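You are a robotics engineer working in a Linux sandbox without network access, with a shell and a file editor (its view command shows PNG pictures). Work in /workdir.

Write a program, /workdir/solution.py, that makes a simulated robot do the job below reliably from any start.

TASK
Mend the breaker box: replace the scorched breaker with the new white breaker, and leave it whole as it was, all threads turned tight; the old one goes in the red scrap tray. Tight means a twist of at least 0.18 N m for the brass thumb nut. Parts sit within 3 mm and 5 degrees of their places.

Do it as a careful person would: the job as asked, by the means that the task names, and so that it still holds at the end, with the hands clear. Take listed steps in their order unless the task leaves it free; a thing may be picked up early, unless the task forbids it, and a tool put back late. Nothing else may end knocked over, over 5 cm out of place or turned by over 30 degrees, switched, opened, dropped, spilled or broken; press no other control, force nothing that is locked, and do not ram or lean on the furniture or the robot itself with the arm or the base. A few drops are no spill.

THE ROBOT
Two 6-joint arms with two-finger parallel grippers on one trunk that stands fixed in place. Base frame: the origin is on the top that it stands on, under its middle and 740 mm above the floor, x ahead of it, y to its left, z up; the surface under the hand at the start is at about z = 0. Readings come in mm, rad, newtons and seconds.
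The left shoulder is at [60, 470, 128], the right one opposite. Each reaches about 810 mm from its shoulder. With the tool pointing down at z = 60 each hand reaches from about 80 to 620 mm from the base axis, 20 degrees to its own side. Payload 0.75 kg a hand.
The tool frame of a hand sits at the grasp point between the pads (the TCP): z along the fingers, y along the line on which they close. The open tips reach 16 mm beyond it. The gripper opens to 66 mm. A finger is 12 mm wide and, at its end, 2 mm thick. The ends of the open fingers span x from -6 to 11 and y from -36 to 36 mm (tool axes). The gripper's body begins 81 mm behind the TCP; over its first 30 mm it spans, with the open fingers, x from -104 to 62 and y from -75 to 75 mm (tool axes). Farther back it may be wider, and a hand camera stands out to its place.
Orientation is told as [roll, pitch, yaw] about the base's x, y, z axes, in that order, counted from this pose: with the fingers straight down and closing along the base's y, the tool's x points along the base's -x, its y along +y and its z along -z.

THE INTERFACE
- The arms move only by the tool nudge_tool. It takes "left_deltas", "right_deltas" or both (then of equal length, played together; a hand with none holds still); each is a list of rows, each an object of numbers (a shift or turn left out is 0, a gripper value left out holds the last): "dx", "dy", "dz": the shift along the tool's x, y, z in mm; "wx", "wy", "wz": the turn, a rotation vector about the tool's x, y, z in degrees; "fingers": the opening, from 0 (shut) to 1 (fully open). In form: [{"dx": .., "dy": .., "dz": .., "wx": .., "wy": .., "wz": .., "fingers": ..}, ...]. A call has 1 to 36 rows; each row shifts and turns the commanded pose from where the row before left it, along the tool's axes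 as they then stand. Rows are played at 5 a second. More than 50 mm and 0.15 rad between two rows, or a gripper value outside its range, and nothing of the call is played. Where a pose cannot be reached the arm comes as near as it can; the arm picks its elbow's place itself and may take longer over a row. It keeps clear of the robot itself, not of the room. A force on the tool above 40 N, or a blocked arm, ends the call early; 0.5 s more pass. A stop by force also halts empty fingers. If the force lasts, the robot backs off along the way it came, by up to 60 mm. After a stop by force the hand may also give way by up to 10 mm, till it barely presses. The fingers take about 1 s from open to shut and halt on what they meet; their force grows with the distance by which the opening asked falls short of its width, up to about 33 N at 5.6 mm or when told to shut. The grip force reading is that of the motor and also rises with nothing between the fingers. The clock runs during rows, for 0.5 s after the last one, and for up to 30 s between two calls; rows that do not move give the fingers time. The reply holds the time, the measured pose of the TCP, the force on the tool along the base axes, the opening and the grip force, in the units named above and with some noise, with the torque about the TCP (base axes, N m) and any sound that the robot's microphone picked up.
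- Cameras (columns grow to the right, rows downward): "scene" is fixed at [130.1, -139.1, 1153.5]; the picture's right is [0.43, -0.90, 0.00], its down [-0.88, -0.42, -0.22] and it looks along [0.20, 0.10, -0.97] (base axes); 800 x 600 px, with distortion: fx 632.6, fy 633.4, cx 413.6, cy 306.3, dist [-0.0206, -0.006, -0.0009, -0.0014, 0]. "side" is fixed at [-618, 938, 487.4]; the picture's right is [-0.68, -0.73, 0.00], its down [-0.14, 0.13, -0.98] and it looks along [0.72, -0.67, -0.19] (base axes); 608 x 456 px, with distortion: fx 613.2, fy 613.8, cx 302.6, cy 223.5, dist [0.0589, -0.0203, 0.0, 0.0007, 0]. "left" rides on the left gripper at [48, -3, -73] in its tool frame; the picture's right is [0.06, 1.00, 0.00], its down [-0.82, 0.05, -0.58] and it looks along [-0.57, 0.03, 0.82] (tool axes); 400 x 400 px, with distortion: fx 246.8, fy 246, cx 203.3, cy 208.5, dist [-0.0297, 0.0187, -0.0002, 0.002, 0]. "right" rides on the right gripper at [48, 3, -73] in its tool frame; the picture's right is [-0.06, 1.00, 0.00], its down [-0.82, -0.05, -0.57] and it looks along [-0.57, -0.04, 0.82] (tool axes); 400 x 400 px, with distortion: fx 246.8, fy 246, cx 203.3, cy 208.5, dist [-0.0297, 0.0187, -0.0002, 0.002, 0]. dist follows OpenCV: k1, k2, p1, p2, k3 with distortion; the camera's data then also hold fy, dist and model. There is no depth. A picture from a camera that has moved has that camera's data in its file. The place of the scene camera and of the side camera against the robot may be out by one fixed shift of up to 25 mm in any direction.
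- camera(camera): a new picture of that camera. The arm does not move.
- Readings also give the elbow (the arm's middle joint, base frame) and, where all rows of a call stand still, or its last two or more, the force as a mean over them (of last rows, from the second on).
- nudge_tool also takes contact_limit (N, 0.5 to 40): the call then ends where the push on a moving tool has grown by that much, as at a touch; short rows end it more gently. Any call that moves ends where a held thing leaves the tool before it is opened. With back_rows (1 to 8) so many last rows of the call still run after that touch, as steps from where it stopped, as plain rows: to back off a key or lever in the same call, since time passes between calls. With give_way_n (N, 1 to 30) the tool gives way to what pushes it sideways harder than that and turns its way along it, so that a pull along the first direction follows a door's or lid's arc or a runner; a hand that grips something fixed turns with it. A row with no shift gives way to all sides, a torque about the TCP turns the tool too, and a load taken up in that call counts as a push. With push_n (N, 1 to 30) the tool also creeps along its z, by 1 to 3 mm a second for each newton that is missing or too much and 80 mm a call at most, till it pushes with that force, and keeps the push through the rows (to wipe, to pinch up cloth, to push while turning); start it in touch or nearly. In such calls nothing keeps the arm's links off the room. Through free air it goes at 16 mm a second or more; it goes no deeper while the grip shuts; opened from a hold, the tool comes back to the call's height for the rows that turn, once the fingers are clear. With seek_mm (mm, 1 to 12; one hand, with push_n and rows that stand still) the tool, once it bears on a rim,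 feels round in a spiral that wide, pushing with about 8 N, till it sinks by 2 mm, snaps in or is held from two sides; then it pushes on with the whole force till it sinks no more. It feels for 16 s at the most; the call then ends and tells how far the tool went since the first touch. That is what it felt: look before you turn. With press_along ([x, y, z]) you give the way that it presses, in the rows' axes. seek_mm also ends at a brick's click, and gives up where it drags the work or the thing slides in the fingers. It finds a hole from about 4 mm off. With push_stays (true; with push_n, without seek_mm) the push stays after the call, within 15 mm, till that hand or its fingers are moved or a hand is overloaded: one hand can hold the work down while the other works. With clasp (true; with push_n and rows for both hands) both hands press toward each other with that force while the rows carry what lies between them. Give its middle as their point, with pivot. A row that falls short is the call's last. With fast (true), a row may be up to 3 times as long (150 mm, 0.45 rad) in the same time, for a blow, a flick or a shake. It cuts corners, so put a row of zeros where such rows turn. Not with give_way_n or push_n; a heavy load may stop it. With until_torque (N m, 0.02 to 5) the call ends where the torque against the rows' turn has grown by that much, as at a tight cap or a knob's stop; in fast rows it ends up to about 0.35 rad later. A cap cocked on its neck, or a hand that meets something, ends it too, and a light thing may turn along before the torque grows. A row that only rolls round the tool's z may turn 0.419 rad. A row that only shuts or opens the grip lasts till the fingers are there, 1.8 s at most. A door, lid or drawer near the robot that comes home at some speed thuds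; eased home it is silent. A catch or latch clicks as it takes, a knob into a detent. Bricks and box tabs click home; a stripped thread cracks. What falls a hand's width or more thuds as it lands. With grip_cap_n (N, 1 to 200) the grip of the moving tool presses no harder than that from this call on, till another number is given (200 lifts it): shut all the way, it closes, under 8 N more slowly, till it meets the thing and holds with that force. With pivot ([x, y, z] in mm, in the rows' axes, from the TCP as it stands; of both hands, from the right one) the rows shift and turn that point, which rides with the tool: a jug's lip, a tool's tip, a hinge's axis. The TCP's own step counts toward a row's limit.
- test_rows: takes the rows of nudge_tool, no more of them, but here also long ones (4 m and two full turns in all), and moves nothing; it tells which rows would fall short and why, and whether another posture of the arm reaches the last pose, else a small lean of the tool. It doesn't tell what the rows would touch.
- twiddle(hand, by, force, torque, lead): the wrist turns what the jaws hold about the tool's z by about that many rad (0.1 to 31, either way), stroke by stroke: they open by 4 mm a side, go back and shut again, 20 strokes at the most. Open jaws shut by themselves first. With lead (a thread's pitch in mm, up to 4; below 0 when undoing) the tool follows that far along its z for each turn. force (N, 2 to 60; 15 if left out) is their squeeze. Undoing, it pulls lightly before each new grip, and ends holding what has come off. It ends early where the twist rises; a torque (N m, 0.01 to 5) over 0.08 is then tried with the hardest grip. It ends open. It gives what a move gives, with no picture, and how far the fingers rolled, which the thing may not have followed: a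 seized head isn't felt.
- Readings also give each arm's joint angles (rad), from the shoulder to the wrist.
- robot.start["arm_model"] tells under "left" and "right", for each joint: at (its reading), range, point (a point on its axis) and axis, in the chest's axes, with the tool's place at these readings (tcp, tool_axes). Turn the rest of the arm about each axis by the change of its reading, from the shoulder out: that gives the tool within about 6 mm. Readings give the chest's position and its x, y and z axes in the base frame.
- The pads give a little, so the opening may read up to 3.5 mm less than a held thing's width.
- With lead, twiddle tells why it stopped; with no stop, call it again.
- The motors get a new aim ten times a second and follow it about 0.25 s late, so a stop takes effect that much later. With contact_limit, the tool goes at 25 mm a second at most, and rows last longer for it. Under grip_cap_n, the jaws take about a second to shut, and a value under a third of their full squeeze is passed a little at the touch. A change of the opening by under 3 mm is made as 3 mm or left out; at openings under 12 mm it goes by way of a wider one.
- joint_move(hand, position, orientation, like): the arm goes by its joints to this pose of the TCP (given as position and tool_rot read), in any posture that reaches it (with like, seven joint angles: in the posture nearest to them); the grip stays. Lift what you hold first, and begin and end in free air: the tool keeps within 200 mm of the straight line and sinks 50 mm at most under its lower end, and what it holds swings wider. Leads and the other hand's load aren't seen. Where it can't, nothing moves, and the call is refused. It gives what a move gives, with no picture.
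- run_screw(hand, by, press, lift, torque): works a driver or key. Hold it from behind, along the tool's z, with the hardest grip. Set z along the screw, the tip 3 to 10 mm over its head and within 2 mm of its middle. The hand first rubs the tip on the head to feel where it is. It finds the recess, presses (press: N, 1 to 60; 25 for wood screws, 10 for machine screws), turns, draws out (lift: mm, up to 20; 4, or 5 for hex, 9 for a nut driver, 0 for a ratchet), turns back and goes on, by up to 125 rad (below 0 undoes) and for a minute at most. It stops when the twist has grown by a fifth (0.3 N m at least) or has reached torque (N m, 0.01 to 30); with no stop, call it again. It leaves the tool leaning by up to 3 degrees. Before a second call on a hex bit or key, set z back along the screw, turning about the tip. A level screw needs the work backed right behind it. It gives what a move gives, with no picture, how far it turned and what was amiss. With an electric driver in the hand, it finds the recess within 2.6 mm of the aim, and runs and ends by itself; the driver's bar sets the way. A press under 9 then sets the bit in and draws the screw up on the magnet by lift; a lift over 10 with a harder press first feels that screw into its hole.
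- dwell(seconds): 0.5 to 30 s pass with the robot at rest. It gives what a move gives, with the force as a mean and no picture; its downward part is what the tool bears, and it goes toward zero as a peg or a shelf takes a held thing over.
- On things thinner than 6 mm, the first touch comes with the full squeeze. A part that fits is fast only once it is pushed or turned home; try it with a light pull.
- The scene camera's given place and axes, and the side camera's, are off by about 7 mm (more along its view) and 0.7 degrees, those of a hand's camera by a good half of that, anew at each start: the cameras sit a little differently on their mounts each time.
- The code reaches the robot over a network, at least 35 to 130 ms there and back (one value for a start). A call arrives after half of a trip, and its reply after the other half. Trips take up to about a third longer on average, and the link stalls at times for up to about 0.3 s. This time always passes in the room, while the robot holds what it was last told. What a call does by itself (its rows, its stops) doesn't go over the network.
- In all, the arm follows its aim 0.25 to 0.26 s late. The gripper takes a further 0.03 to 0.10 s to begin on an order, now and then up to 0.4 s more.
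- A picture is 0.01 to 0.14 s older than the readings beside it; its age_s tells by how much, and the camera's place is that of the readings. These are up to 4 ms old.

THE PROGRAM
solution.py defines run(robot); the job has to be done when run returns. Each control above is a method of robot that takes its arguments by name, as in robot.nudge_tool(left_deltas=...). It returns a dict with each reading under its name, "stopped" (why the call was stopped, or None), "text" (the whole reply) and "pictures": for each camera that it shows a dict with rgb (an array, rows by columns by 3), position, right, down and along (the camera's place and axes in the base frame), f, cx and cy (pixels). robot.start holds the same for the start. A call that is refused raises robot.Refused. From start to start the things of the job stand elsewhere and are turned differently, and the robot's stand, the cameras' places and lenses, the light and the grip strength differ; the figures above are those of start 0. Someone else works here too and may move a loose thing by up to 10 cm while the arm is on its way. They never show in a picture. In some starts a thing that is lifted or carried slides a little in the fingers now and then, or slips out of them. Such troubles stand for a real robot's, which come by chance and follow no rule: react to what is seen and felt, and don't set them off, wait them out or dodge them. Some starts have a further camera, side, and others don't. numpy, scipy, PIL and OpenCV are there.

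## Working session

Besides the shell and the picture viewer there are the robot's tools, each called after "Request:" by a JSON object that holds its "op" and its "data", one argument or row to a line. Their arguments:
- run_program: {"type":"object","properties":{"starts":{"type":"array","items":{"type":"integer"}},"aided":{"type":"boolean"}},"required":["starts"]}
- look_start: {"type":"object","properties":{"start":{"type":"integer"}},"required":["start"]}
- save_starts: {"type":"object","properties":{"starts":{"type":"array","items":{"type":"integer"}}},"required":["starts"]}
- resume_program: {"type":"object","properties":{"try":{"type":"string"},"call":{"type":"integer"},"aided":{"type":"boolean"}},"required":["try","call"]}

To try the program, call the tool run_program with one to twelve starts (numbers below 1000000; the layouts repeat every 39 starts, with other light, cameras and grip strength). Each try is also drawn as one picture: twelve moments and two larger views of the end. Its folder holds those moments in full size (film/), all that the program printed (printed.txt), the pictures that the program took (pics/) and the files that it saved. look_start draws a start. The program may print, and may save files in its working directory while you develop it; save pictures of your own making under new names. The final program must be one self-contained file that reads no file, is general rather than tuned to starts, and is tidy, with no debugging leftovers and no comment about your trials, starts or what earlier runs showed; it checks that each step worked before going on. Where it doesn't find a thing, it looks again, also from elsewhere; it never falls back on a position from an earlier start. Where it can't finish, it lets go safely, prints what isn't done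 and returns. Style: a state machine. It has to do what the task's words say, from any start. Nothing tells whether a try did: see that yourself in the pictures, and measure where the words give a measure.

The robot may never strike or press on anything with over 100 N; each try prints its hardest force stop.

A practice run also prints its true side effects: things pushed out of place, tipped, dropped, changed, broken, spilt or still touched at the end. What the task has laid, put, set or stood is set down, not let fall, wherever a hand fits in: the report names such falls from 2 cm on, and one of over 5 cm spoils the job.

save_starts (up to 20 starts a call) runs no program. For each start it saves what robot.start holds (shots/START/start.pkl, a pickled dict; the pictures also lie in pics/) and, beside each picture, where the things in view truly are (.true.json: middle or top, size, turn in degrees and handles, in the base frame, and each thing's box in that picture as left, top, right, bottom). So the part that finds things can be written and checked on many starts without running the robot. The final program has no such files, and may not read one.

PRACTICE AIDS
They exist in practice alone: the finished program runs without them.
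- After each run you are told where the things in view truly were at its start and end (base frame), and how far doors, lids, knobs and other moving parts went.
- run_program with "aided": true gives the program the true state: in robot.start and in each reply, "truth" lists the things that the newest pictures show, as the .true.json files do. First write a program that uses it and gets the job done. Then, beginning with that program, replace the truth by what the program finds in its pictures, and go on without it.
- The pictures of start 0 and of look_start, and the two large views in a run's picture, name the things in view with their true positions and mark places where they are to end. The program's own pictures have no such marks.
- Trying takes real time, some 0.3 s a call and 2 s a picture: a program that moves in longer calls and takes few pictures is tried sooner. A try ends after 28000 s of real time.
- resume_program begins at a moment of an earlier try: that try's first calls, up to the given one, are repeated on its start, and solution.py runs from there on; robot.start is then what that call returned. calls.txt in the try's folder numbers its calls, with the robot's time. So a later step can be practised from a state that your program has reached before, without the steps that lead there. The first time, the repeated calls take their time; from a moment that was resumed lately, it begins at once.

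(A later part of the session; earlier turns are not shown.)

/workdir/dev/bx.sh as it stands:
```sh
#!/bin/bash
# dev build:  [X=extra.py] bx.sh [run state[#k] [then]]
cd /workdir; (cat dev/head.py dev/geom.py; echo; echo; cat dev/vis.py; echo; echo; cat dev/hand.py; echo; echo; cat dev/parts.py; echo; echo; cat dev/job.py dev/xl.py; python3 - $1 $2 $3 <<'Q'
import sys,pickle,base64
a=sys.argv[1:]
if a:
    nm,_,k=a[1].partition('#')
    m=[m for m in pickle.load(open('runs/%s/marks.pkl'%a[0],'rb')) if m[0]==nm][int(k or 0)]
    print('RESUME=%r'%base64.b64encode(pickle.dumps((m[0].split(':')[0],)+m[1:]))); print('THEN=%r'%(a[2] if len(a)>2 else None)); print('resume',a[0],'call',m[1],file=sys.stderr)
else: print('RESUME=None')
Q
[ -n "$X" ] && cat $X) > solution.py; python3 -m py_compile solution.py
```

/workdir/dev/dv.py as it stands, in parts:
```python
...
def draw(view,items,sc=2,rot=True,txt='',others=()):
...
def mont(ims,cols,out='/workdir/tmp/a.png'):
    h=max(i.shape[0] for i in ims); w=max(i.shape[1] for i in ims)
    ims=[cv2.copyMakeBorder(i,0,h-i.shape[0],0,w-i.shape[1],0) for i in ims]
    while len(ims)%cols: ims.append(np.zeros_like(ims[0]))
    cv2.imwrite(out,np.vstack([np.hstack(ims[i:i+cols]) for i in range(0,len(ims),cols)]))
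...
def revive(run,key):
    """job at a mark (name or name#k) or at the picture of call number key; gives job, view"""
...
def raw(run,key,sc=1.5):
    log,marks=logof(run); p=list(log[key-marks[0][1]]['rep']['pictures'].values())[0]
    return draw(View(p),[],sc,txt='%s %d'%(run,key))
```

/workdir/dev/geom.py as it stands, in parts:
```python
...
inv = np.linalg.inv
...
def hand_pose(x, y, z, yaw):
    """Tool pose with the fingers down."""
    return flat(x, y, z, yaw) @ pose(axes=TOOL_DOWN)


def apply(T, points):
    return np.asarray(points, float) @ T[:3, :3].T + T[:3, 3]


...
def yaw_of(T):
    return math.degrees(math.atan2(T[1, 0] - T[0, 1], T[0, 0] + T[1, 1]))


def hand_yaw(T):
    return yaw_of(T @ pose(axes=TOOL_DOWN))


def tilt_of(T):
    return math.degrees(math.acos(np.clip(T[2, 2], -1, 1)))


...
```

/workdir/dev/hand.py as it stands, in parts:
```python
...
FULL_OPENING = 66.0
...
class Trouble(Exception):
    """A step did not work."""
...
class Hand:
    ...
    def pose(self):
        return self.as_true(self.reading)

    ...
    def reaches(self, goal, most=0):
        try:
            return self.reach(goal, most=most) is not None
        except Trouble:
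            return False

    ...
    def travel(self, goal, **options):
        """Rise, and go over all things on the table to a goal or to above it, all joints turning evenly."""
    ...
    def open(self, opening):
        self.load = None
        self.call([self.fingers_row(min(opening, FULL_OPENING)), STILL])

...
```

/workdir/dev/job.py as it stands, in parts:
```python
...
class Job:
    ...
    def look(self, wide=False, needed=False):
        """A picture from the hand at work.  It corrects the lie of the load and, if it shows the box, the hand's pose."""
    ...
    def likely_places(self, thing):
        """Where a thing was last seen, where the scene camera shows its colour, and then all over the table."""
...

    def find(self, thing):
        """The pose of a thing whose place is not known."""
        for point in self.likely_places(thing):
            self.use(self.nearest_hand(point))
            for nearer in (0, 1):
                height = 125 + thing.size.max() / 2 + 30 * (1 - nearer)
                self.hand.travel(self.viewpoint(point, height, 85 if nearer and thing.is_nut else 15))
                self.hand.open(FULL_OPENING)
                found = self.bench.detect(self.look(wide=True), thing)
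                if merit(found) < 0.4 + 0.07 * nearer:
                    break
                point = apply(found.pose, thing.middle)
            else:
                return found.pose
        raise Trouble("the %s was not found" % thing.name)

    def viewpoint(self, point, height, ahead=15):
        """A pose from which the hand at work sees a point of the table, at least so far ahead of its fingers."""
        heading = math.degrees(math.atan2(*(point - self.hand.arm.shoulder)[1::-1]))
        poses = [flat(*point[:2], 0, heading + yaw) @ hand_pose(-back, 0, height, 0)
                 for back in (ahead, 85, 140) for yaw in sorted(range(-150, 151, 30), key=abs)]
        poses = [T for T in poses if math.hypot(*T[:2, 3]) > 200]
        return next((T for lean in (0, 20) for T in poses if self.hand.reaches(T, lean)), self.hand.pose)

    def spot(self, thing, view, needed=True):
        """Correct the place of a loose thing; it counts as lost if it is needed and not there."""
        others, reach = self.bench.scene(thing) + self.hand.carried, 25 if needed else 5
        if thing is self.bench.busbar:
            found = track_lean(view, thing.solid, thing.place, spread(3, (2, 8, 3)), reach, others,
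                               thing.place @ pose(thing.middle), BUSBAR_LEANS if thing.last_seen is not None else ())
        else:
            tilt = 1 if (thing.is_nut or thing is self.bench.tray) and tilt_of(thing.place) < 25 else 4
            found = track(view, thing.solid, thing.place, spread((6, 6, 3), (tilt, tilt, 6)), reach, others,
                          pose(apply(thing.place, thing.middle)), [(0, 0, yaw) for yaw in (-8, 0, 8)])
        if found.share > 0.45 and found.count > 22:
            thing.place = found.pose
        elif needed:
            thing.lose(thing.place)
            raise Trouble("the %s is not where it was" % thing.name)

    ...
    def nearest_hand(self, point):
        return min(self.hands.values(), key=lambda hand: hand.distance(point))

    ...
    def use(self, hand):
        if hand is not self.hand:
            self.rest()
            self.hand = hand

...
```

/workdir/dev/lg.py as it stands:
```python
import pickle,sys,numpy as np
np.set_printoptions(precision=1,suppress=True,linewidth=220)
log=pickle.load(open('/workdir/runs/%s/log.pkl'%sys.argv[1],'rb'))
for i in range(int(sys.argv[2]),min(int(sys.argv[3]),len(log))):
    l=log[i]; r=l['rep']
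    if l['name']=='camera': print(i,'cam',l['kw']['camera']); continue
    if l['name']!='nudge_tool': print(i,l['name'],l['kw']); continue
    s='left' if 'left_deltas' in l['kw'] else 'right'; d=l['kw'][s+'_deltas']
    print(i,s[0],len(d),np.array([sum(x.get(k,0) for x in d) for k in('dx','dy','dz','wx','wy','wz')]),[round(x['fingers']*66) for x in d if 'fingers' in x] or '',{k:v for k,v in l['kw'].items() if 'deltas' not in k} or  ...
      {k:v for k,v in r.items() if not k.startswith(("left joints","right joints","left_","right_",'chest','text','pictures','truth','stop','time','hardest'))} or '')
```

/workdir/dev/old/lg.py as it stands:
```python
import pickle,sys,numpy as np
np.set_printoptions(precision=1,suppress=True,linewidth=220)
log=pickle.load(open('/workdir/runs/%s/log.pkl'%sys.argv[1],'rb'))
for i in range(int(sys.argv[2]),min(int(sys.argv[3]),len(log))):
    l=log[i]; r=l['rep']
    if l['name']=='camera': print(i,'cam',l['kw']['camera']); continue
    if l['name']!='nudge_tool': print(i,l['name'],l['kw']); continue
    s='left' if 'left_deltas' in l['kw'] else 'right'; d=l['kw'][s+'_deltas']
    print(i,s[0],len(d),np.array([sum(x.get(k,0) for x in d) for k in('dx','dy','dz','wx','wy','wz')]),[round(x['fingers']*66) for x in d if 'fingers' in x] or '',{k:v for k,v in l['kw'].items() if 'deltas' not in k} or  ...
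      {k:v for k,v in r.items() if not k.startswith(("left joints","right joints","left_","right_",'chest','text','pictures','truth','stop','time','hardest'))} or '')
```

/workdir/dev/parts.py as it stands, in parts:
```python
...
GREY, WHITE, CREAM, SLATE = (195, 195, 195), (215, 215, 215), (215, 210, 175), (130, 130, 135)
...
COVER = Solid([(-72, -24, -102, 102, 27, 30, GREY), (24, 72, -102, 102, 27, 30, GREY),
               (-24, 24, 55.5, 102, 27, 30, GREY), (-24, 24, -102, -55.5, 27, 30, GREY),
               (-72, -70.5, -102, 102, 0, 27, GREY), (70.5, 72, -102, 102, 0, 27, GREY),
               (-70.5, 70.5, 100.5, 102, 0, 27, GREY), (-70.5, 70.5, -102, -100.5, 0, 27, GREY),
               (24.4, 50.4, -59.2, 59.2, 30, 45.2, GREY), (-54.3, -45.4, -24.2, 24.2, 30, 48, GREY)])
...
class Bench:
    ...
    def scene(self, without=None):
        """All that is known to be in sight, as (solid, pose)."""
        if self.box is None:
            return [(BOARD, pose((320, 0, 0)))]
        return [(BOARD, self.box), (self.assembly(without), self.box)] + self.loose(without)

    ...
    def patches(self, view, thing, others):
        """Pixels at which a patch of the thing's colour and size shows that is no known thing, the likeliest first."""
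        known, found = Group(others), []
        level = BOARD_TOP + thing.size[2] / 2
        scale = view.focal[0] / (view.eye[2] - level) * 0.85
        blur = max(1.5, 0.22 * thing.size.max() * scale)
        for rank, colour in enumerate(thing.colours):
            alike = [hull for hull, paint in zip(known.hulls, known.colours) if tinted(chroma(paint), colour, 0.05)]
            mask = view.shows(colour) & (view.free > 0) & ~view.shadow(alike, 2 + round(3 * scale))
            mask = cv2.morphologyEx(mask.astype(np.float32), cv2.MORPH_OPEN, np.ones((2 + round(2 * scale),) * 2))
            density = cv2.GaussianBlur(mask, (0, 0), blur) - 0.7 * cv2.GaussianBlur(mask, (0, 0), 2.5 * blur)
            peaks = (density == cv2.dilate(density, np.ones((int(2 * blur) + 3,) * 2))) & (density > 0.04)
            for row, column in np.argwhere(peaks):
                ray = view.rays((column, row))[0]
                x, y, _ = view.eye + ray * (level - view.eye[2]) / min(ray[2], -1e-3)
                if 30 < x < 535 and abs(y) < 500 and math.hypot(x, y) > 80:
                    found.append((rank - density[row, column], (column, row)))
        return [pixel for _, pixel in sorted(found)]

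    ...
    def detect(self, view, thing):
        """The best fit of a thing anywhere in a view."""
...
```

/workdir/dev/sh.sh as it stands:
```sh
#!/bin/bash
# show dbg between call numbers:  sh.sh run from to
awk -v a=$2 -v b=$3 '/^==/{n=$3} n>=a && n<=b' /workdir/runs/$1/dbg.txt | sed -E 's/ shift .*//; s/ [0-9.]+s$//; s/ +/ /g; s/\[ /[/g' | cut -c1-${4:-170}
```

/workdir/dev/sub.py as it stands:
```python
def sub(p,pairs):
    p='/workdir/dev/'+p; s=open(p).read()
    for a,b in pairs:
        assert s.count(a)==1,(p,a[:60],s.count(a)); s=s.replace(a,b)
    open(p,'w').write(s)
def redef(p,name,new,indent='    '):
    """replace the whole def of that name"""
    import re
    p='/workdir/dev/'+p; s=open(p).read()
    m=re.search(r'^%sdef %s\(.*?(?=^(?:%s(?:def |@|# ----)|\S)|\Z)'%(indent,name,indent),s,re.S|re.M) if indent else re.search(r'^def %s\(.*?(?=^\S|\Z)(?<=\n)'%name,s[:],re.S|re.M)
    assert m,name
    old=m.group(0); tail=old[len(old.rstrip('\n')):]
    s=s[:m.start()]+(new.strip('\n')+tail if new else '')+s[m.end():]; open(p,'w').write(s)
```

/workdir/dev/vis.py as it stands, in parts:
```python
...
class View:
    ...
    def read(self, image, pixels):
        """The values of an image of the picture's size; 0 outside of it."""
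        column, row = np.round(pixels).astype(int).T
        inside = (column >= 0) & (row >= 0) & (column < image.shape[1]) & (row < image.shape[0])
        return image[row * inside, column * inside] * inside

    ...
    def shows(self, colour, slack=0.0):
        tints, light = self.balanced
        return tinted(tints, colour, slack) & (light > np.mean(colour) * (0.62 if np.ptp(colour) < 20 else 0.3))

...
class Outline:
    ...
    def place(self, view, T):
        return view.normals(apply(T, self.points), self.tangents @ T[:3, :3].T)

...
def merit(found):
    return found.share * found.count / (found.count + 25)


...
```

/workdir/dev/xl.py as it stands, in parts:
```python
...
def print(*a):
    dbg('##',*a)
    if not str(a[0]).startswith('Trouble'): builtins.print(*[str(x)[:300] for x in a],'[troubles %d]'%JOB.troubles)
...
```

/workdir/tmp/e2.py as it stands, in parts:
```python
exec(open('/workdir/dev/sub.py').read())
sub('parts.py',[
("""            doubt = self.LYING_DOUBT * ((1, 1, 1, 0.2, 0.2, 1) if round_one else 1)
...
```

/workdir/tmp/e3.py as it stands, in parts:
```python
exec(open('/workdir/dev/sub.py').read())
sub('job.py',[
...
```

View /workdir/runs/024_start20/film.png

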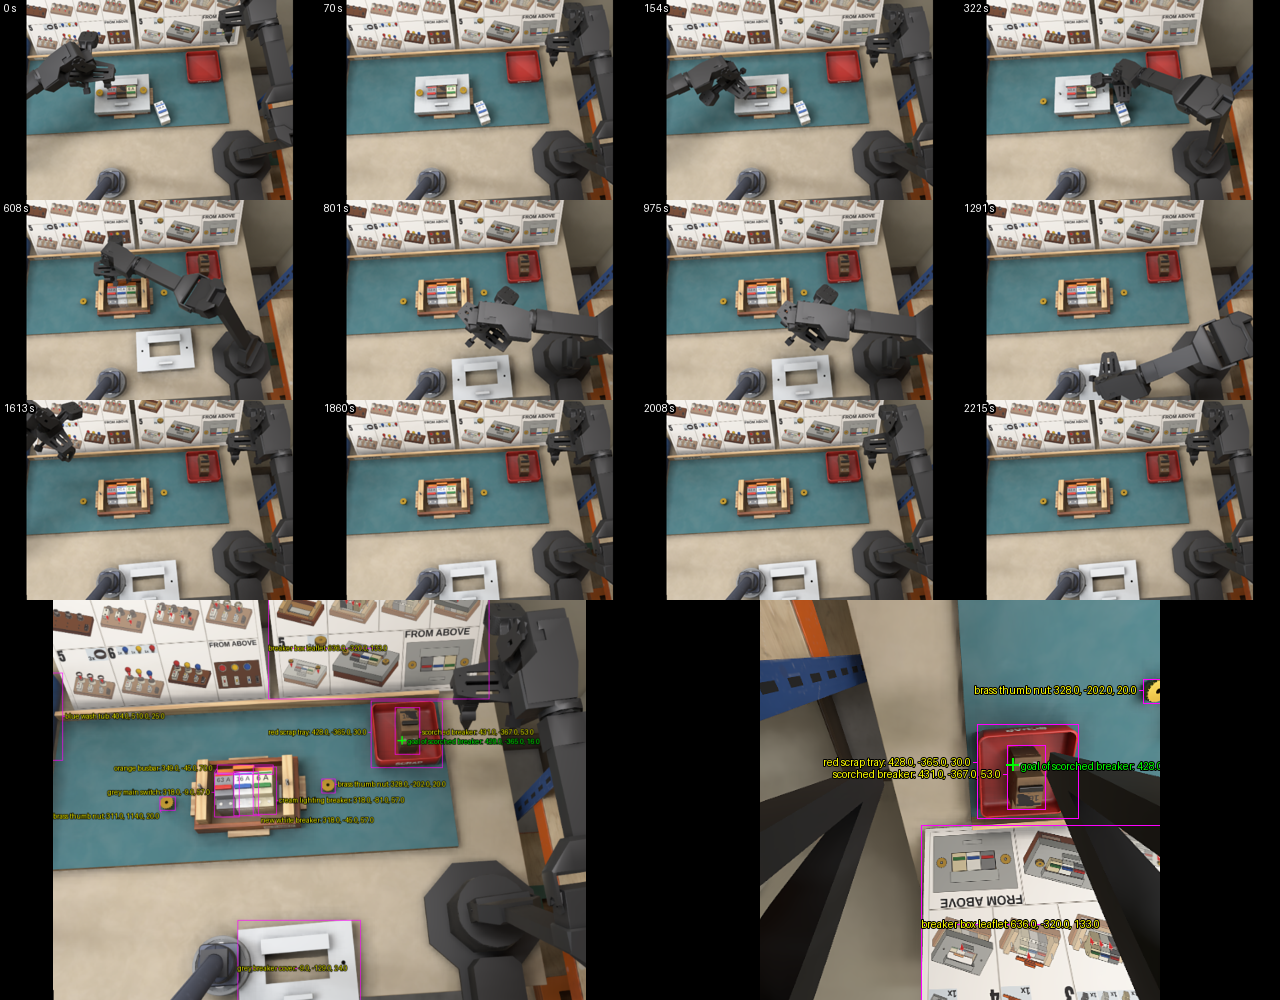

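```bash
cd /workdir; python3 dev/lg.py 024_start20 529 560 | cut -c1-210; cat > tmp/v1.py <<'E'
exec(open('/workdir/dev/dv.py').read())
ims=[raw('024_start20',k,1.0) for k in (424,436,532,540)]
s=cv2.imread('/workdir/start0/pics/000_side.png'); ims.append(cv2.resize(s,(533,400))); s=cv2.imread('/workdir/start0/pics/000_scene.png'); ims.append(cv2.resize(s,(533,400)))
mont(ims,3)
E
python3 tmp/v1.py
```

```text
529 r 10 [ 21.8  48.4 118.3   0.7   1.  -73.1]   -> [46.2, -170.0, 119.8] [ 2.1 -2.4 88. ] F [0.4, 1.4, 2.4] tz 0.01 w 65.3 1059.0  
530 r 2 [0. 0. 0. 0. 0. 0.] [23]  -> [46.1, -170.3, 117.6] [ 2.1 -2.1 88. ] F [-1.0, -0.2, 2.9] tz 0.02 w 23.1 1060.6  
531 r 1 [ 1.3 -1.7  7.  -0.1 -0.   0.2]   -> [46.3, -171.2, 112.7] [ 2.1 -2.3 88.1] F [0.3, 2.5, 3.2] tz -0.01 w 23.1 1061.4  
532 cam right
533 r 2 [ 4.4  0.4 28.6  2.7  0.4  1.2]   -> [45.5, -174.6, 83.8] [-0.2 -1.9 86.4] F [0.3, 1.7, 4.4] tz -0.04 w 23.1 1063.5  
534 cam right
535 r 1 [-0.7 -0.8  2.2 -0.7  0.2  0.1]   -> [46.6, -174.7, 81.2] [ 0.1 -1.6 86.5] F [-0.3, 1.0, 3.5] tz 0.07 w 23.1 1065.3  
536 r 1 [-0.7  0.4 -0.  -0.1 -0.2 -0.1]   -> [46.5, -175.0, 80.3] [ 0.1 -1.5 86.5] F [-0.8, -1.2, 2.1] tz 0.02 w 23.1 1066.2  
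537 r 1 [-0.7  0.2 -0.  -0.1 -0.2 -0. ]   -> [45.4, -172.8, 80.2] [ 0.5 -2.1 86.6] F [0.2, 2.3, 4.3] tz 0.04 w 23.1 1067.0  
538 r 1 [ 1.9 -1.2 -0.   0.4  0.6 -0.2]   -> [46.7, -173.7, 79.5] [ 0.1 -1.9 86.5] F [0.3, 1.7, 2.1] tz -0.06 w 23.1 1067.8  
539 r 4 [ 0.9  0.1 25.3 -0.2  0.2  0.2]   -> [46.4, -171.3, 63.9] [ 0.2 -2.5 86.7] F [0.6, -3.6, 30.5] tz 0.09 w 22.8 1069.2  
540 cam right
541 r 4 [-2.5  0.4 -6.4  0.1 -0.7 -0. ]   -> [46.5, -171.2, 64.0] [ 0.2 -2.6 86.8] F [-0.2, -1.6, 11.6] tz 0.1 w 23.1 1071.4  
542 r 2 [0. 0. 0. 0. 0. 0.] [33]  -> [51.0, -171.1, 64.3] [ 0.  -2.6 86.6] F [2.6, -3.2, 10.1] tz 0.08 w 32.7 1072.6  
543 r 6 [ -3.6  -2.1 -35.5  -0.   -0.7   0.2]   -> [49.1, -175.4, 89.3] [-0.2 -1.3 86.1] F [0.4, -0.5, -5.9] tz -0.03 w 33.0 1074.5  
544 r 2 [  3.2  -0.4 -30.1   0.1   1.3   0. ]   -> [49.1, -177.8, 118.2] [ 0.   0.1 86.2] F [-0.3, 0.0, -5.1] tz -0.03 w 33.0 1075.5  
545 r 2 [-6.7  6.5 -3.7  0.9 -2.2 -0.2]   -> [44.1, -172.0, 122.4] [-0.8 -1.6 86.5] F [-0.1, 0.2, -5.4] tz -0.02 w 33.0 1076.6  
546 r 2 [0. 0. 0. 0. 0. 0.] [23]  -> [43.9, -171.4, 124.1] [-0.9 -2.1 86.4] F [0.4, 1.1, -2.8] tz -0.04 w 23.1 1077.8  
547 r 1 [ 7.1  0.5 18.1  0.3  2.6 -0.5]   -> [43.8, -173.3, 113.4] [-1.2 -1.2 86.9] F [0.9, 0.9, 3.9] tz -0.04 w 23.1 1078.6  
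548 cam right
549 r 3 [ 2.4 -2.2 32.8 -1.2 -2.4 -0.2]   -> [44.4, -174.2, 79.6] [-0.1 -3.3 87.2] F [-0.7, 2.3, 3.2] tz 0.0 w 23.1 1080.8  
550 cam right
551 r 1 [-6.4 -0.8 -5.8 -0.3  1.6  0.7]   -> [45.8, -172.8, 81.7] [ 0.2 -1.6 86.8] F [-0.1, -7.5, -2.5] tz 0.04 w 23.1 1082.3  
552 r 1 [-3.9  0.4 -0.  -0.1 -1.1  0. ]   -> [45.8, -169.7, 82.3] [ 0.2 -1.9 86.8] F [-0.1, -6.8, -1.0] tz -0.05 w 23.1 1083.2  
553 r 1 [ 4.5 -0.5 -0.1  0.1  1.3 -0. ]   -> [46.0, -173.0, 82.0] [ 0.2 -1.1 86.8] F [0.1, -4.4, -2.4] tz -0.04 w 23.1 1084.0  
554 r 1 [-3.3  0.6 -0.  -0.2 -0.9  0.1]   -> [46.2, -169.7, 82.3] [ 0.4 -1.9 86.4] F [-1.1, -3.0, -0.8] tz 0.01 w 23.1 1084.9  
555 r 1 [ 3.   0.3 -0.  -0.1  0.9 -0.3]   -> [46.4, -172.8, 82.3] [ 0.4 -1.  86.8] F [0.8, -4.9, -2.5] tz 0.03 w 23.1 1085.8  
556 r 1 [-2.3  0.7 -0.  -0.2 -0.7  0.1]   -> [45.4, -171.5, 82.5] [ 0.6 -1.4 86.9] F [0.3, -5.2, -1.0] tz 0.01 w 23.1 1086.6  
557 r 5 [ 4.7 -2.6 29.8  0.6  0.7  0.1]   -> [46.0, -168.3, 63.7] [ 0.3 -2.4 86.8] F [-0.1, -1.8, 24.2] tz 0.05 w 22.8 1088.2  
558 cam right
559 r 1 [ 4.   0.9  5.5  1.2  0.8 -0.1]   -> [45.6, -168.4, 63.7] [-0.5 -2.8 86.9] F [0.1, -4.3, 37.0] tz 0.08 w 22.8 1089.9  
```

View /workdir/tmp/a.png

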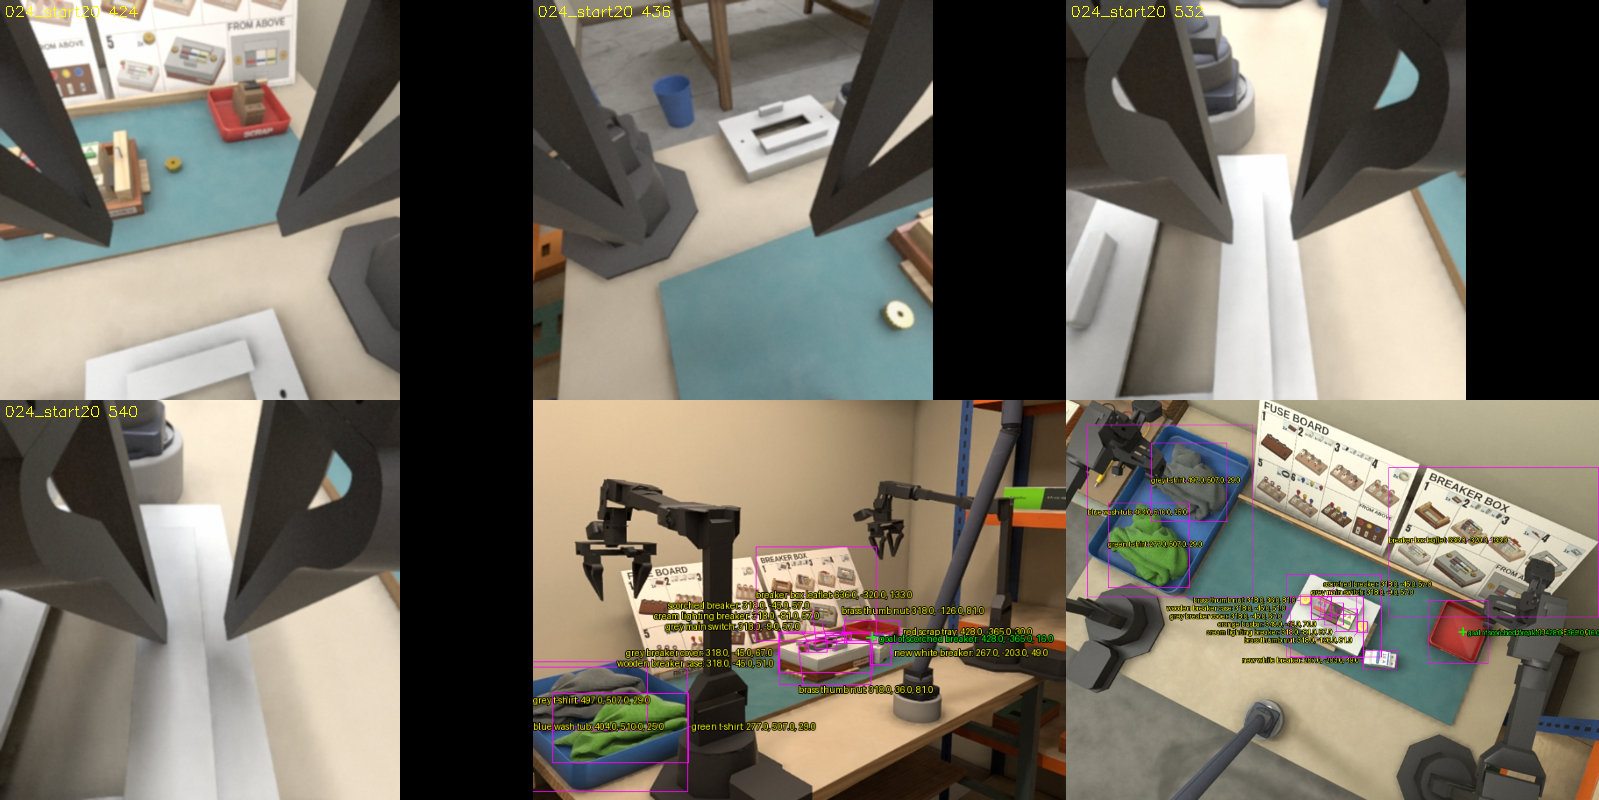

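```bash
cd /workdir; cat > tmp/smoke6.py <<'E'
exec(open('/workdir/dev/dv.py').read())
j,_=revive('024_start20','search:cover'); H=j.hand; print(np.degrees(H.arm.range).round())
for p,h,a in (((8,-174,22),257,15),((8,-174,22),227,15),((60,-280,22),227,15),((60,-110,22),227,15),((105,-290,22),227,15)):
    p=np.array(p,float); T=j.viewpoint(p,h,a); v=apply(inv(T@j.hand.mount),[p])[0]
    print(p,h,a,j.hand.side,T[:3,3],round(hand_yaw(T)),'px',(v[:2]/v[2]*247+205).round())
for y in range(-300,-80,20):
    print(y,' '.join(''.join('+' if H.reaches(hand_pose(x,y,z,yaw),m) else '.' for z,yaw,m in((50,90,0),(50,90,6),(110,90,16),(50,-90,6))) for x in range(-60,161,20)))
E
python3 tmp/smoke6.py; dev/sh.sh 024_start26 416 460 150 | grep -v "box 0" | head -40;
```

```text
[[-175.  175.]
 [-104.   70.]
 [   2.  178.]
 [-175.  175.]
 [-105.  126.]
 [-175.  175.]]
[   8. -174.   22.] 257 15 right [ -75.7 -188.7  257. ] 10 px [210. 152.]
[   8. -174.   22.] 227 15 right [ -75.7 -188.7  227. ] 10 px [210. 161.]
[  60. -280.   22.] 227 15 right [ -61.3 -210.1  227. ] -30 px [212. 199.]
[  60. -110.   22.] 227 15 right [ 102.5 -183.6  227. ] 120 px [210. 161.]
[ 105. -290.   22.] 227 15 right [ 239.6 -251.4  227. ] -164 px [212. 199.]
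-300 .+++ ..+. .... .... .... .... .... .... .... .... .... .+++
-280 ++++ .+++ .+++ .... .... .... .... .... .... .+++ .+++ .+++
-260 ++++ ++++ ++++ .+++ .+++ .+++ .++. .++. .+++ .+++ ++++ ++++
-240 ++++ ++++ ++++ ++++ ++++ ++++ +++. +++. ++++ ++++ ++++ ++++
-220 ++++ ++++ ++++ ++++ ++++ ++++ +++. +++. ++++ ++++ ++++ ++++
-200 ++++ ++++ ++++ ++++ ++++ ++++ +++. +++. ++++ ++++ ++++ ++++
-180 ++++ ++++ ++++ ++++ ++++ +++. +++. +++. ++++ ++++ ++++ ++++
-160 ++++ ++++ ++++ ++++ ++++ +++. +++. +++. +++. ++++ ++++ ++++
-140 ++++ ++++ ++++ ++++ ++++ +++. +++. +++. +++. ++++ ++++ ++++
-120 ++++ ++++ ++++ ++++ ++++ +++. +++. +++. +++. ++++ ++++ ++++
-100 ++++ ++++ ++++ ++++ ++++ +++. +++. +++. +++. ++++ ++++ ++++
== insert:cover 416 t 618.3
 419 cover 0.58 48 [0. -0. -0.2 -0. 0. 0. ]
 419 cover 0.65 54 [-0.1 -0.3 -0.1 0.3 0.1 0. ]
 421 cover 0.55 46 [0. 0. 0.1 -0. 0. 0. ]
 421 cover 0.58 48 [-0. -0.3 0. 0.2 0.1 -0. ]
 425 cover 0.55 45 [-0. 0. 0. -0. 0. 0.]
 425 cover 0.58 48 [-0.1 -0.3 -0.1 0.1 0.1 0. ]
 430 cover 0.57 47 [0. 0. 0. -0. 0. 0.]
 430 cover 0.55 46 [0. -0.2 -0. 0.2 0. -0. ]
 432 cover 0.58 48 [-0. 0. -0. -0. 0. 0.]
 432 cover 0.70 57 [0. 0. -0. 1.2 -0. 0.1]
 sink False 4 [-0.3 -0.2 27.4 0.3 0. -0.1] [0.8 1.6 18.2 0.5 -0.5 0.2] [2.3 7.4 9.9]
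## Trouble: the cover does not go into its place.
 true [([319.0, -45.0, 100.0], -91.0, 2)]
== recover:cover 437 t 645.1
 true [([318.0, -46.0, 127.0], -91.0, 2)]
== insert:cover 439 t 648.0
 442 cover 0.61 51 [0.1 -0.3 -1.4 0. -0. 0. ]
 442 cover 0.49 41 [-0. -0.3 -0.1 0.5 -0.8 0.2]
 444 cover 0.45 37 [-0. -0. -0.1 0. -0. -0. ]
 444 cover 0.66 55 [-0.1 -0.3 0.9 0.6 -0.6 0. ]
 446 cover 0.62 51 [-0. -0. 0. -0. -0. 0.]
 446 cover 0.62 51 [-0. -0.2 0. 0.7 -0. 0.1]
 448 cover 0.56 46 [-0. 0. 0. -0. -0. 0.]
 448 cover 0.57 50 [-0.1 -0.3 0.7 -0.6 -0.3 -0.1]
 452 cover 0.61 50 [-0. 0. 0. -0. -0. 0.]
 452 cover 0.60 49 [-0. -0.1 0.2 0.8 -0.1 0. ]
 sink True 6 [-0.4 -0. 28.1 0.2 0.4 0.1] [-1.2 -0. 4.6 -0.4 0.5 0.3] [0. -0.7 4.3]
 true [([318.0, -44.0, 70.0], -90.0, 1)]
== press_home:cover 458 t 668.2
 push 4 {'rows': 12} d [-0.2 0. -2.3] F [-1.1 0.1 7.4] at [-1.3 -0. 2.4 -0.3 0.4 0.2]
 460 cover 0.68 50 [-0. 0. -0.4 -0. -0. 0. ]
 466 cover 0.83 180 [1.5 0.9 -3.1 1.3 -0.2 -0.1]
 true [([318.0, -44.0, 67.0], -90.0, 0)]
```

```bash
cd /workdir; for r in 26 36 37 25 29 9 17 0 6 32 4; do echo $r; awk '/^== /{on=($2=="insert:cover")} on' runs/024_start$r/dbg.txt | grep -E "sink|push|Trouble|true" | sed -E 's/ +/ /g; s/\[ /[/g' | cut -c1-150; done
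```

```text
26
 sink False 4 [-0.3 -0.2 27.4 0.3 0. -0.1] [0.8 1.6 18.2 0.5 -0.5 0.2] [2.3 7.4 9.9]
## Trouble: the cover does not go into its place.
 true [([319.0, -45.0, 100.0], -91.0, 2)]
 sink True 6 [-0.4 -0. 28.1 0.2 0.4 0.1] [-1.2 -0. 4.6 -0.4 0.5 0.3] [0. -0.7 4.3]
 true [([318.0, -44.0, 70.0], -90.0, 1)]
36
## Trouble: the right hand was stopped: stopped in row 6 (right hand): the held thing left the tool; the commanded pose is now the measured one.
 true [([59.0, -174.0, 24.0], -102.0, 0)]
 sink False 6 [0.2 0.4 28.6 0.1 -0. 0.2] [0.4 1. 20.8 0.8 -0.5 -0. ] [0.5 0.8 9.3]
## Trouble: the cover does not go into its place.
 true [([319.0, -42.0, 105.0], -90.0, 0)]
 sink True 6 [0.3 0.3 29.2 0.4 -0.1 -0.1] [0.7 -0. 4.2 -0.5 0.3 -0.2] [0.7 1. 3.8]
 true [([318.0, -45.0, 71.0], -90.0, 2)]
37
 sink False 4 [-0.1 -0.4 28.1 0.3 -0.3 -0.2] [-0.4 0.5 20.3 0.2 -0.1 -0.1] [0.1 -0.2 8.1]
## Trouble: the cover does not go into its place.
 true [([320.0, -46.0, 102.0], -91.0, 0)]
 sink True 7 [0.3 -0.1 27.4 0.5 -0.3 -0.2] [0.1 1.5 3.2 -0.5 0. 0. ] [0. 0.1 3.9]
 true [([317.0, -45.0, 70.0], -91.0, 2)]
25
 sink True 12 [-0.2 -0. 27.5 0.3 -0. -0.2] [0.2 0.8 2.2 -0.1 0.1 -0.1] [-6.1 -10.8 -2.7]
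 true [([318.0, -44.0, 70.0], -90.0, 3)]
29
 sink True 6 [-0.3 0.6 25.7 -0.4 -0.2 -0.4] [-1.2 -0.4 3.8 -0.4 -0.2 -0.1] [2.3 4.3 2. ]
 true [([317.0, -46.0, 70.0], -90.0, 1)]
9
 sink True 5 [0.2 0.2 26. -0.2 0. 0. ] [-0.5 -0. 2.8 -0.6 0.3 0.1] [-1.6 -2.1 3.9]
 true [([317.0, -45.0, 70.0], -90.0, 1)]
17
 sink True 10 [0.4 -0.1 29.8 0.4 -0.2 -0.2] [0.5 0.5 4.7 0.5 -0.4 -0.1] [8.5 14.1 -1.8]
 true [([318.0, -45.0, 71.0], -90.0, 2)]
0
 sink True 6 [-0.2 -0.6 27.1 0.5 -0.3 0.3] [0.2 0.1 3.7 -0.4 -0. -0.1] [0.3 1.4 2.6]
 true [([318.0, -47.0, 70.0], -90.0, 1)]
6
 sink True 11 [-0.3 0.3 29.8 0.5 -0.2 -0.1] [-0.2 -0.4 4.4 -0.3 -0.1 0.1] [-2.9 -4.6 -0.2]
 true [([318.0, -46.0, 71.0], -90.0, 0)]
32
## Trouble: the right hand was stopped: stopped in row 6 (right hand): the held thing left the tool; the commanded pose is now the measured one.
 true [([73.0, -189.0, 24.0], -97.0, 0)]
 sink True 8 [-0.1 0.3 28.6 0.4 -0. 0. ] [-0.2 0.9 5. -0.1 -0.1 0. ] [-0.8 -1. 2.3]
 true [([318.0, -45.0, 72.0], -90.0, 1)]
4
## Trouble: the right hand was stopped: stopped in row 6 (right hand): the held thing left the tool; the commanded pose is now the measured one.
 true [([45.0, -204.0, 24.0], -95.0, 0)]
 sink False 12 [0.2 0.6 29. -0.5 -0.1 -0.7] [-0.5 0.1 12.7 0.6 -0.2 0.1] [-1.2 -0.4 9. ]
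 push 6 {'seek_mm': 2} d [-0.1 -1. -12.6] F [3.3 8.2 6.5] at [-1.1 -1.1 -0.3 -0.7 0.4 1.2]
 sink True 0 [-1.1 -1.1 -0.3 -0.7 0.4 1.2] [-1.1 -1.1 -0.3 -0.7 0.4 1.2] [3.3 8.2 6.5]
 true [([318.0, -46.0, 67.0], -89.0, 0)]
```

```bash
cd /workdir; cat > tmp/e4.py <<'E'
exec(open('/workdir/dev/sub.py').read())
sub('parts.py',[("if 30 < x < 535 and","if -20 < x < 535 and")])
sub('job.py',[
("""                          pose(apply(thing.place, thing.middle)), [(0, 0, yaw) for yaw in (-8, 0, 8)])
""","""                          pose(apply(thing.place, thing.middle)), [(0, 0, yaw) for yaw in yaws])
"""),
("""            tilt = 1 if (thing.is_nut or""","""            yaws = (-8, 0, 8) if thing.last_seen is None else (-8, 0, 8, 180)
            tilt = 1 if (thing.is_nut or"""),
])
redef('job.py','find','''
    def find(self, thing):
        """The pose of a thing whose place is not known; two views have to agree on it."""
        for point in self.likely_places(thing):
            self.use(self.nearest_hand(point))
            for nearer in (0, 1, 1):
                height = 125 + thing.size.max() / 2 + 30 * (1 - nearer)
                self.hand.travel(self.viewpoint(point, height, 85 if nearer and thing.is_nut else 15))
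                self.hand.open(FULL_OPENING)
                found = self.bench.detect(self.look(wide=True), thing)
                if merit(found) < 0.4 + 0.07 * nearer:
                    break
                aimed_at, point = point, apply(found.pose, thing.middle)
                if nearer and np.linalg.norm(point - aimed_at) < 30:
                    return found.pose
        raise Trouble("the %s was not found" % thing.name)
''')
E
python3 tmp/e4.py; cat > tmp/t1.py <<'E'
exec(open('/workdir/dev/dv.py').read())
for k in (424,427,436,439,442,449,528):
    j,v=revive('024_start20',k); v=j.look(wide=True); t0=time.time(); f=j.bench.detect(v,j.part); print(k,'%.2f %d'%(f.share,f.count),apply(f.pose,j.part.middle),round(yaw_of(f.pose)),round(tilt_of(f.pose)),'%.1f'%(time.time()-t0))
for k in (532,534,548):
    j,v=revive('024_start20',k); v=j.look(wide=True); T=j.part.place; j.spot(j.part,v); print(k,yaw_of(T),yaw_of(j.part.place),j.part.place[:3,3])
E
python3 tmp/t1.py; dev/sh.sh 024_start4 415 462 170 | grep -v "box 0"
```

```text
424 0.99 194 [   7.9 -173.9   22.2] 2 0 7.8
427 0.37 313 [ 119.9 -158.5   36.8] 2 26 6.4
436 0.91 796 [  22.1 -163.6   23. ] 2 4 7.8
439 0.75 577 [   6.4 -174.6   25.2] 2 0 9.2
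442 0.57 221 [ 118.1 -180.2   49.2] 1 5 7.3
449 0.52 305 [ 119.4 -195.1   40.7] 0 5 4.6
528 0.72 122 [   6.1 -174.7   27.2] -178 1 8.1
532 -177.84516209322987 1.1105141789790736 [   7.7 -172.9    3.2]
534 -178.94859552417583 0.8626596601220806 [   8.1 -173.1    2.8]
548 -179.12518044414867 1.297706223023255 [   6.6 -171.4    2.5]
== insert:cover 415 t 620.1
 ! 416 {'stopped': 'stopped in row 6 (right hand): the held thing left the tool; the commanded pose is now the measured one', 'stopped in row 6 (right hand)': 'the held t
## Trouble: the right hand was stopped: stopped in row 6 (right hand): the held thing left the tool; the commanded pose is now the measured one.
 true [([45.0, -204.0, 24.0], -95.0, 0)]
== recover:cover 416 t 622.8
 true [([45.0, -204.0, 24.0], -95.0, 0)]
== search:cover 418 t 625.4
 421 cover 0.46 303 [-1.1 5.5 11.4 -1.4 3.1 0.5]
 421 detect cover 0.75 355 (array([45.2, -200.7, 27.2]), -4, 0) [([45.0, -204.0, 24.0], -95.0, 0)]
 424 cover 0.48 189 [-1.6 5.6 -4.5 -5.7 -3.7 -0.6]
 424 detect cover 0.27 190 (array([73.7, -195.3, 63.4]), -13, 27) [([45.0, -204.0, 24.0], -95.0, 0)]
 429 cover 0.81 252 [-0.6 -1.1 -9.3 1.2 -2.4 0.5]
 429 detect cover 0.90 643 (array([45.4, -201.5, 24.2]), -4, 0) [([45.0, -204.0, 24.0], -95.0, 0)]
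 432 cover 0.55 219 [-1.6 7.4 3.5 -2. -0.2 -0. ]
 432 detect cover 0.31 219 (array([75.5, -193.3, 61.5]), -13, 28) [([45.0, -204.0, 24.0], -95.0, 0)]
 435 cover 0.00 0 [-0. -0. 0. 0. 0. -0.]
 435 detect cover 0.86 676 (array([48. , -205.2, 25.5]), -4, 0) [([45.0, -204.0, 24.0], -95.0, 0)]
 439 cover 0.00 0 [-0. -0. 0. 0. 0. -0.]
 439 detect cover 0.83 474 (array([45.1, -201.8, 25.8]), -4, 0) [([45.0, -204.0, 24.0], -95.0, 0)]
 true [([45.0, -204.0, 24.0], -95.0, 0)]
== take:cover 439 t 708.0
 grip right lean 0 True open 23.0 tilt 0 yaw 86
 443 cover 0.26 76 [-8.8 -0.1 2. 0.9 -2. 1. ]
## Trouble: the cover is not where it was.
== recover:cover 443 t 718.3
 true [([99.0, -166.0, 24.0], -95.0, 0)]
== search:cover 446 t 723.5
 449 cover 0.57 257 [-0.7 7.2 10.7 -0.7 -0.4 -0.1]
 449 detect cover 0.87 685 (array([98.2, -163.5, 26.1]), -4, 0) [([99.0, -166.0, 24.0], -95.0, 0)]
 452 cover 0.31 92 [0.1 0.1 1.2 -1.3 0.2 0.9]
 452 detect cover 0.58 345 (array([97.5, -173.4, 26.5]), -4, 1) [([99.0, -166.0, 24.0], -95.0, 0)]
 true [([99.0, -166.0, 24.0], -95.0, 0)]
== take:cover 452 t 740.9
 grip right lean 0 True open 23.0 tilt 1 yaw 86
 456 cover 0.86 243 [0. 13.8 -0.5 0.4 0.3 0.8]
 458 cover 0.75 150 [0.1 -0.6 -0.1 -0. -0.2 0.4]
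 464 cover 0.71 103 [-0.2 0.1 0.6 0.1 0.2 -0. ]
```

```bash
cd /workdir; cat > tmp/t2.py <<'E'
exec(open('/workdir/dev/dv.py').read())
ims=[]
for r,k in (('20',427),('4',421),('4',424),('4',432),('4',452),('4',449)):
    j,v=revive('024_start'+r,k); v=j.look(wide=True); b=j.bench; px=b.patches(v,j.part,b.scene(j.part)); f=b.detect(v,j.part)
    im=draw(v,[(COVER,f.pose)],1.0,rot=False,txt='%s %d %.2f %d'%(r,k,f.share,f.count)); m=v.shows(GREY)&(v.free>0); im[m&(np.indices(m.shape).sum(0)%6==0)]=(255,128,0)
    for n,p in enumerate(px[:3]): cv2.circle(im,tuple(map(int,p)),8-2*n,(0,0,255),2)
    ims.append(im)
mont(ims,3)
E
python3 tmp/t2.py
```

```text
(no output)
```

View /workdir/tmp/a.png

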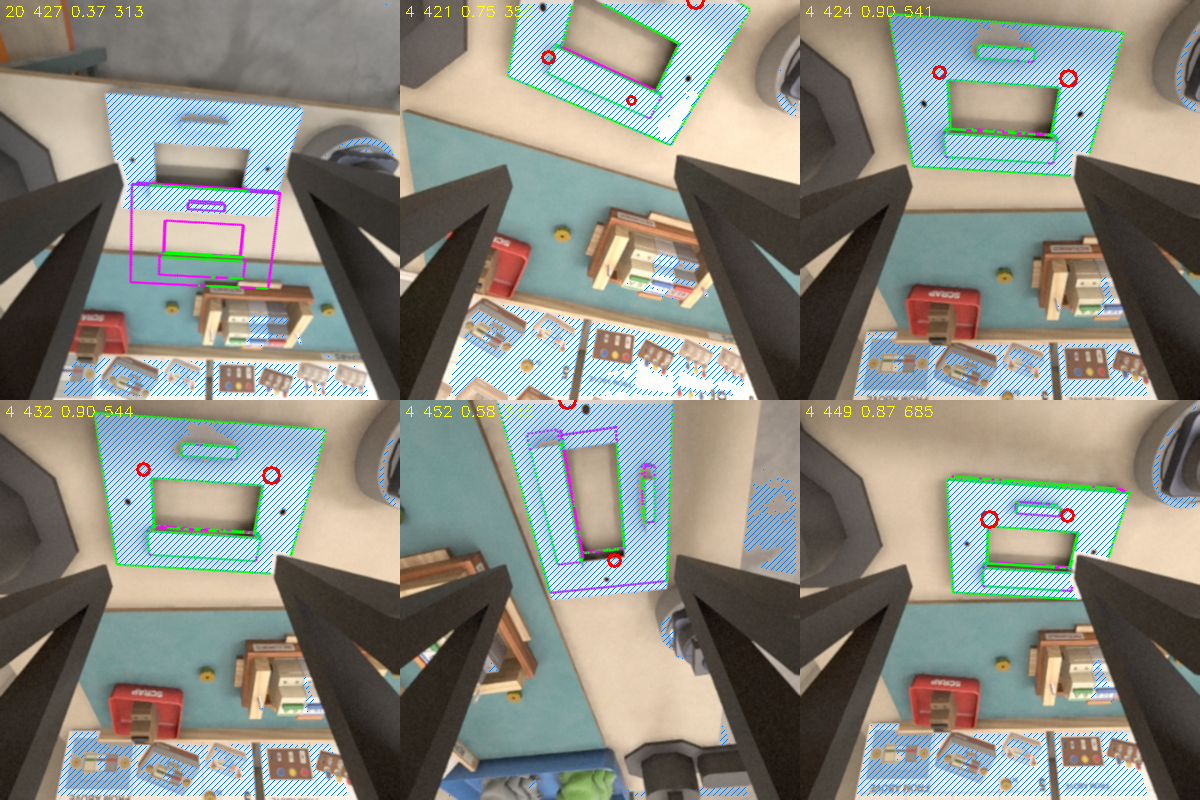

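```bash
cd /workdir; cat > tmp/e5.py <<'E'
exec(open('/workdir/dev/sub.py').read())
sub('parts.py',[("if -20 < x < 535 and","if -0.4 * thing.size.max() < x < 535 and")])
E
python3 tmp/e5.py; python3 tmp/t1.py | head -3; for f in head geom vis hand parts job; do cp dev/$f.py dev/old/${f}_025.py; done; dev/bx.sh
```

```text
424 0.99 194 [   7.9 -173.9   22.2] 2 0 5.4
427 0.78 609 [   7.3 -174.1   25.7] 2 1 6.7
436 0.91 796 [  22.1 -163.6   23. ] 2 4 4.9
```

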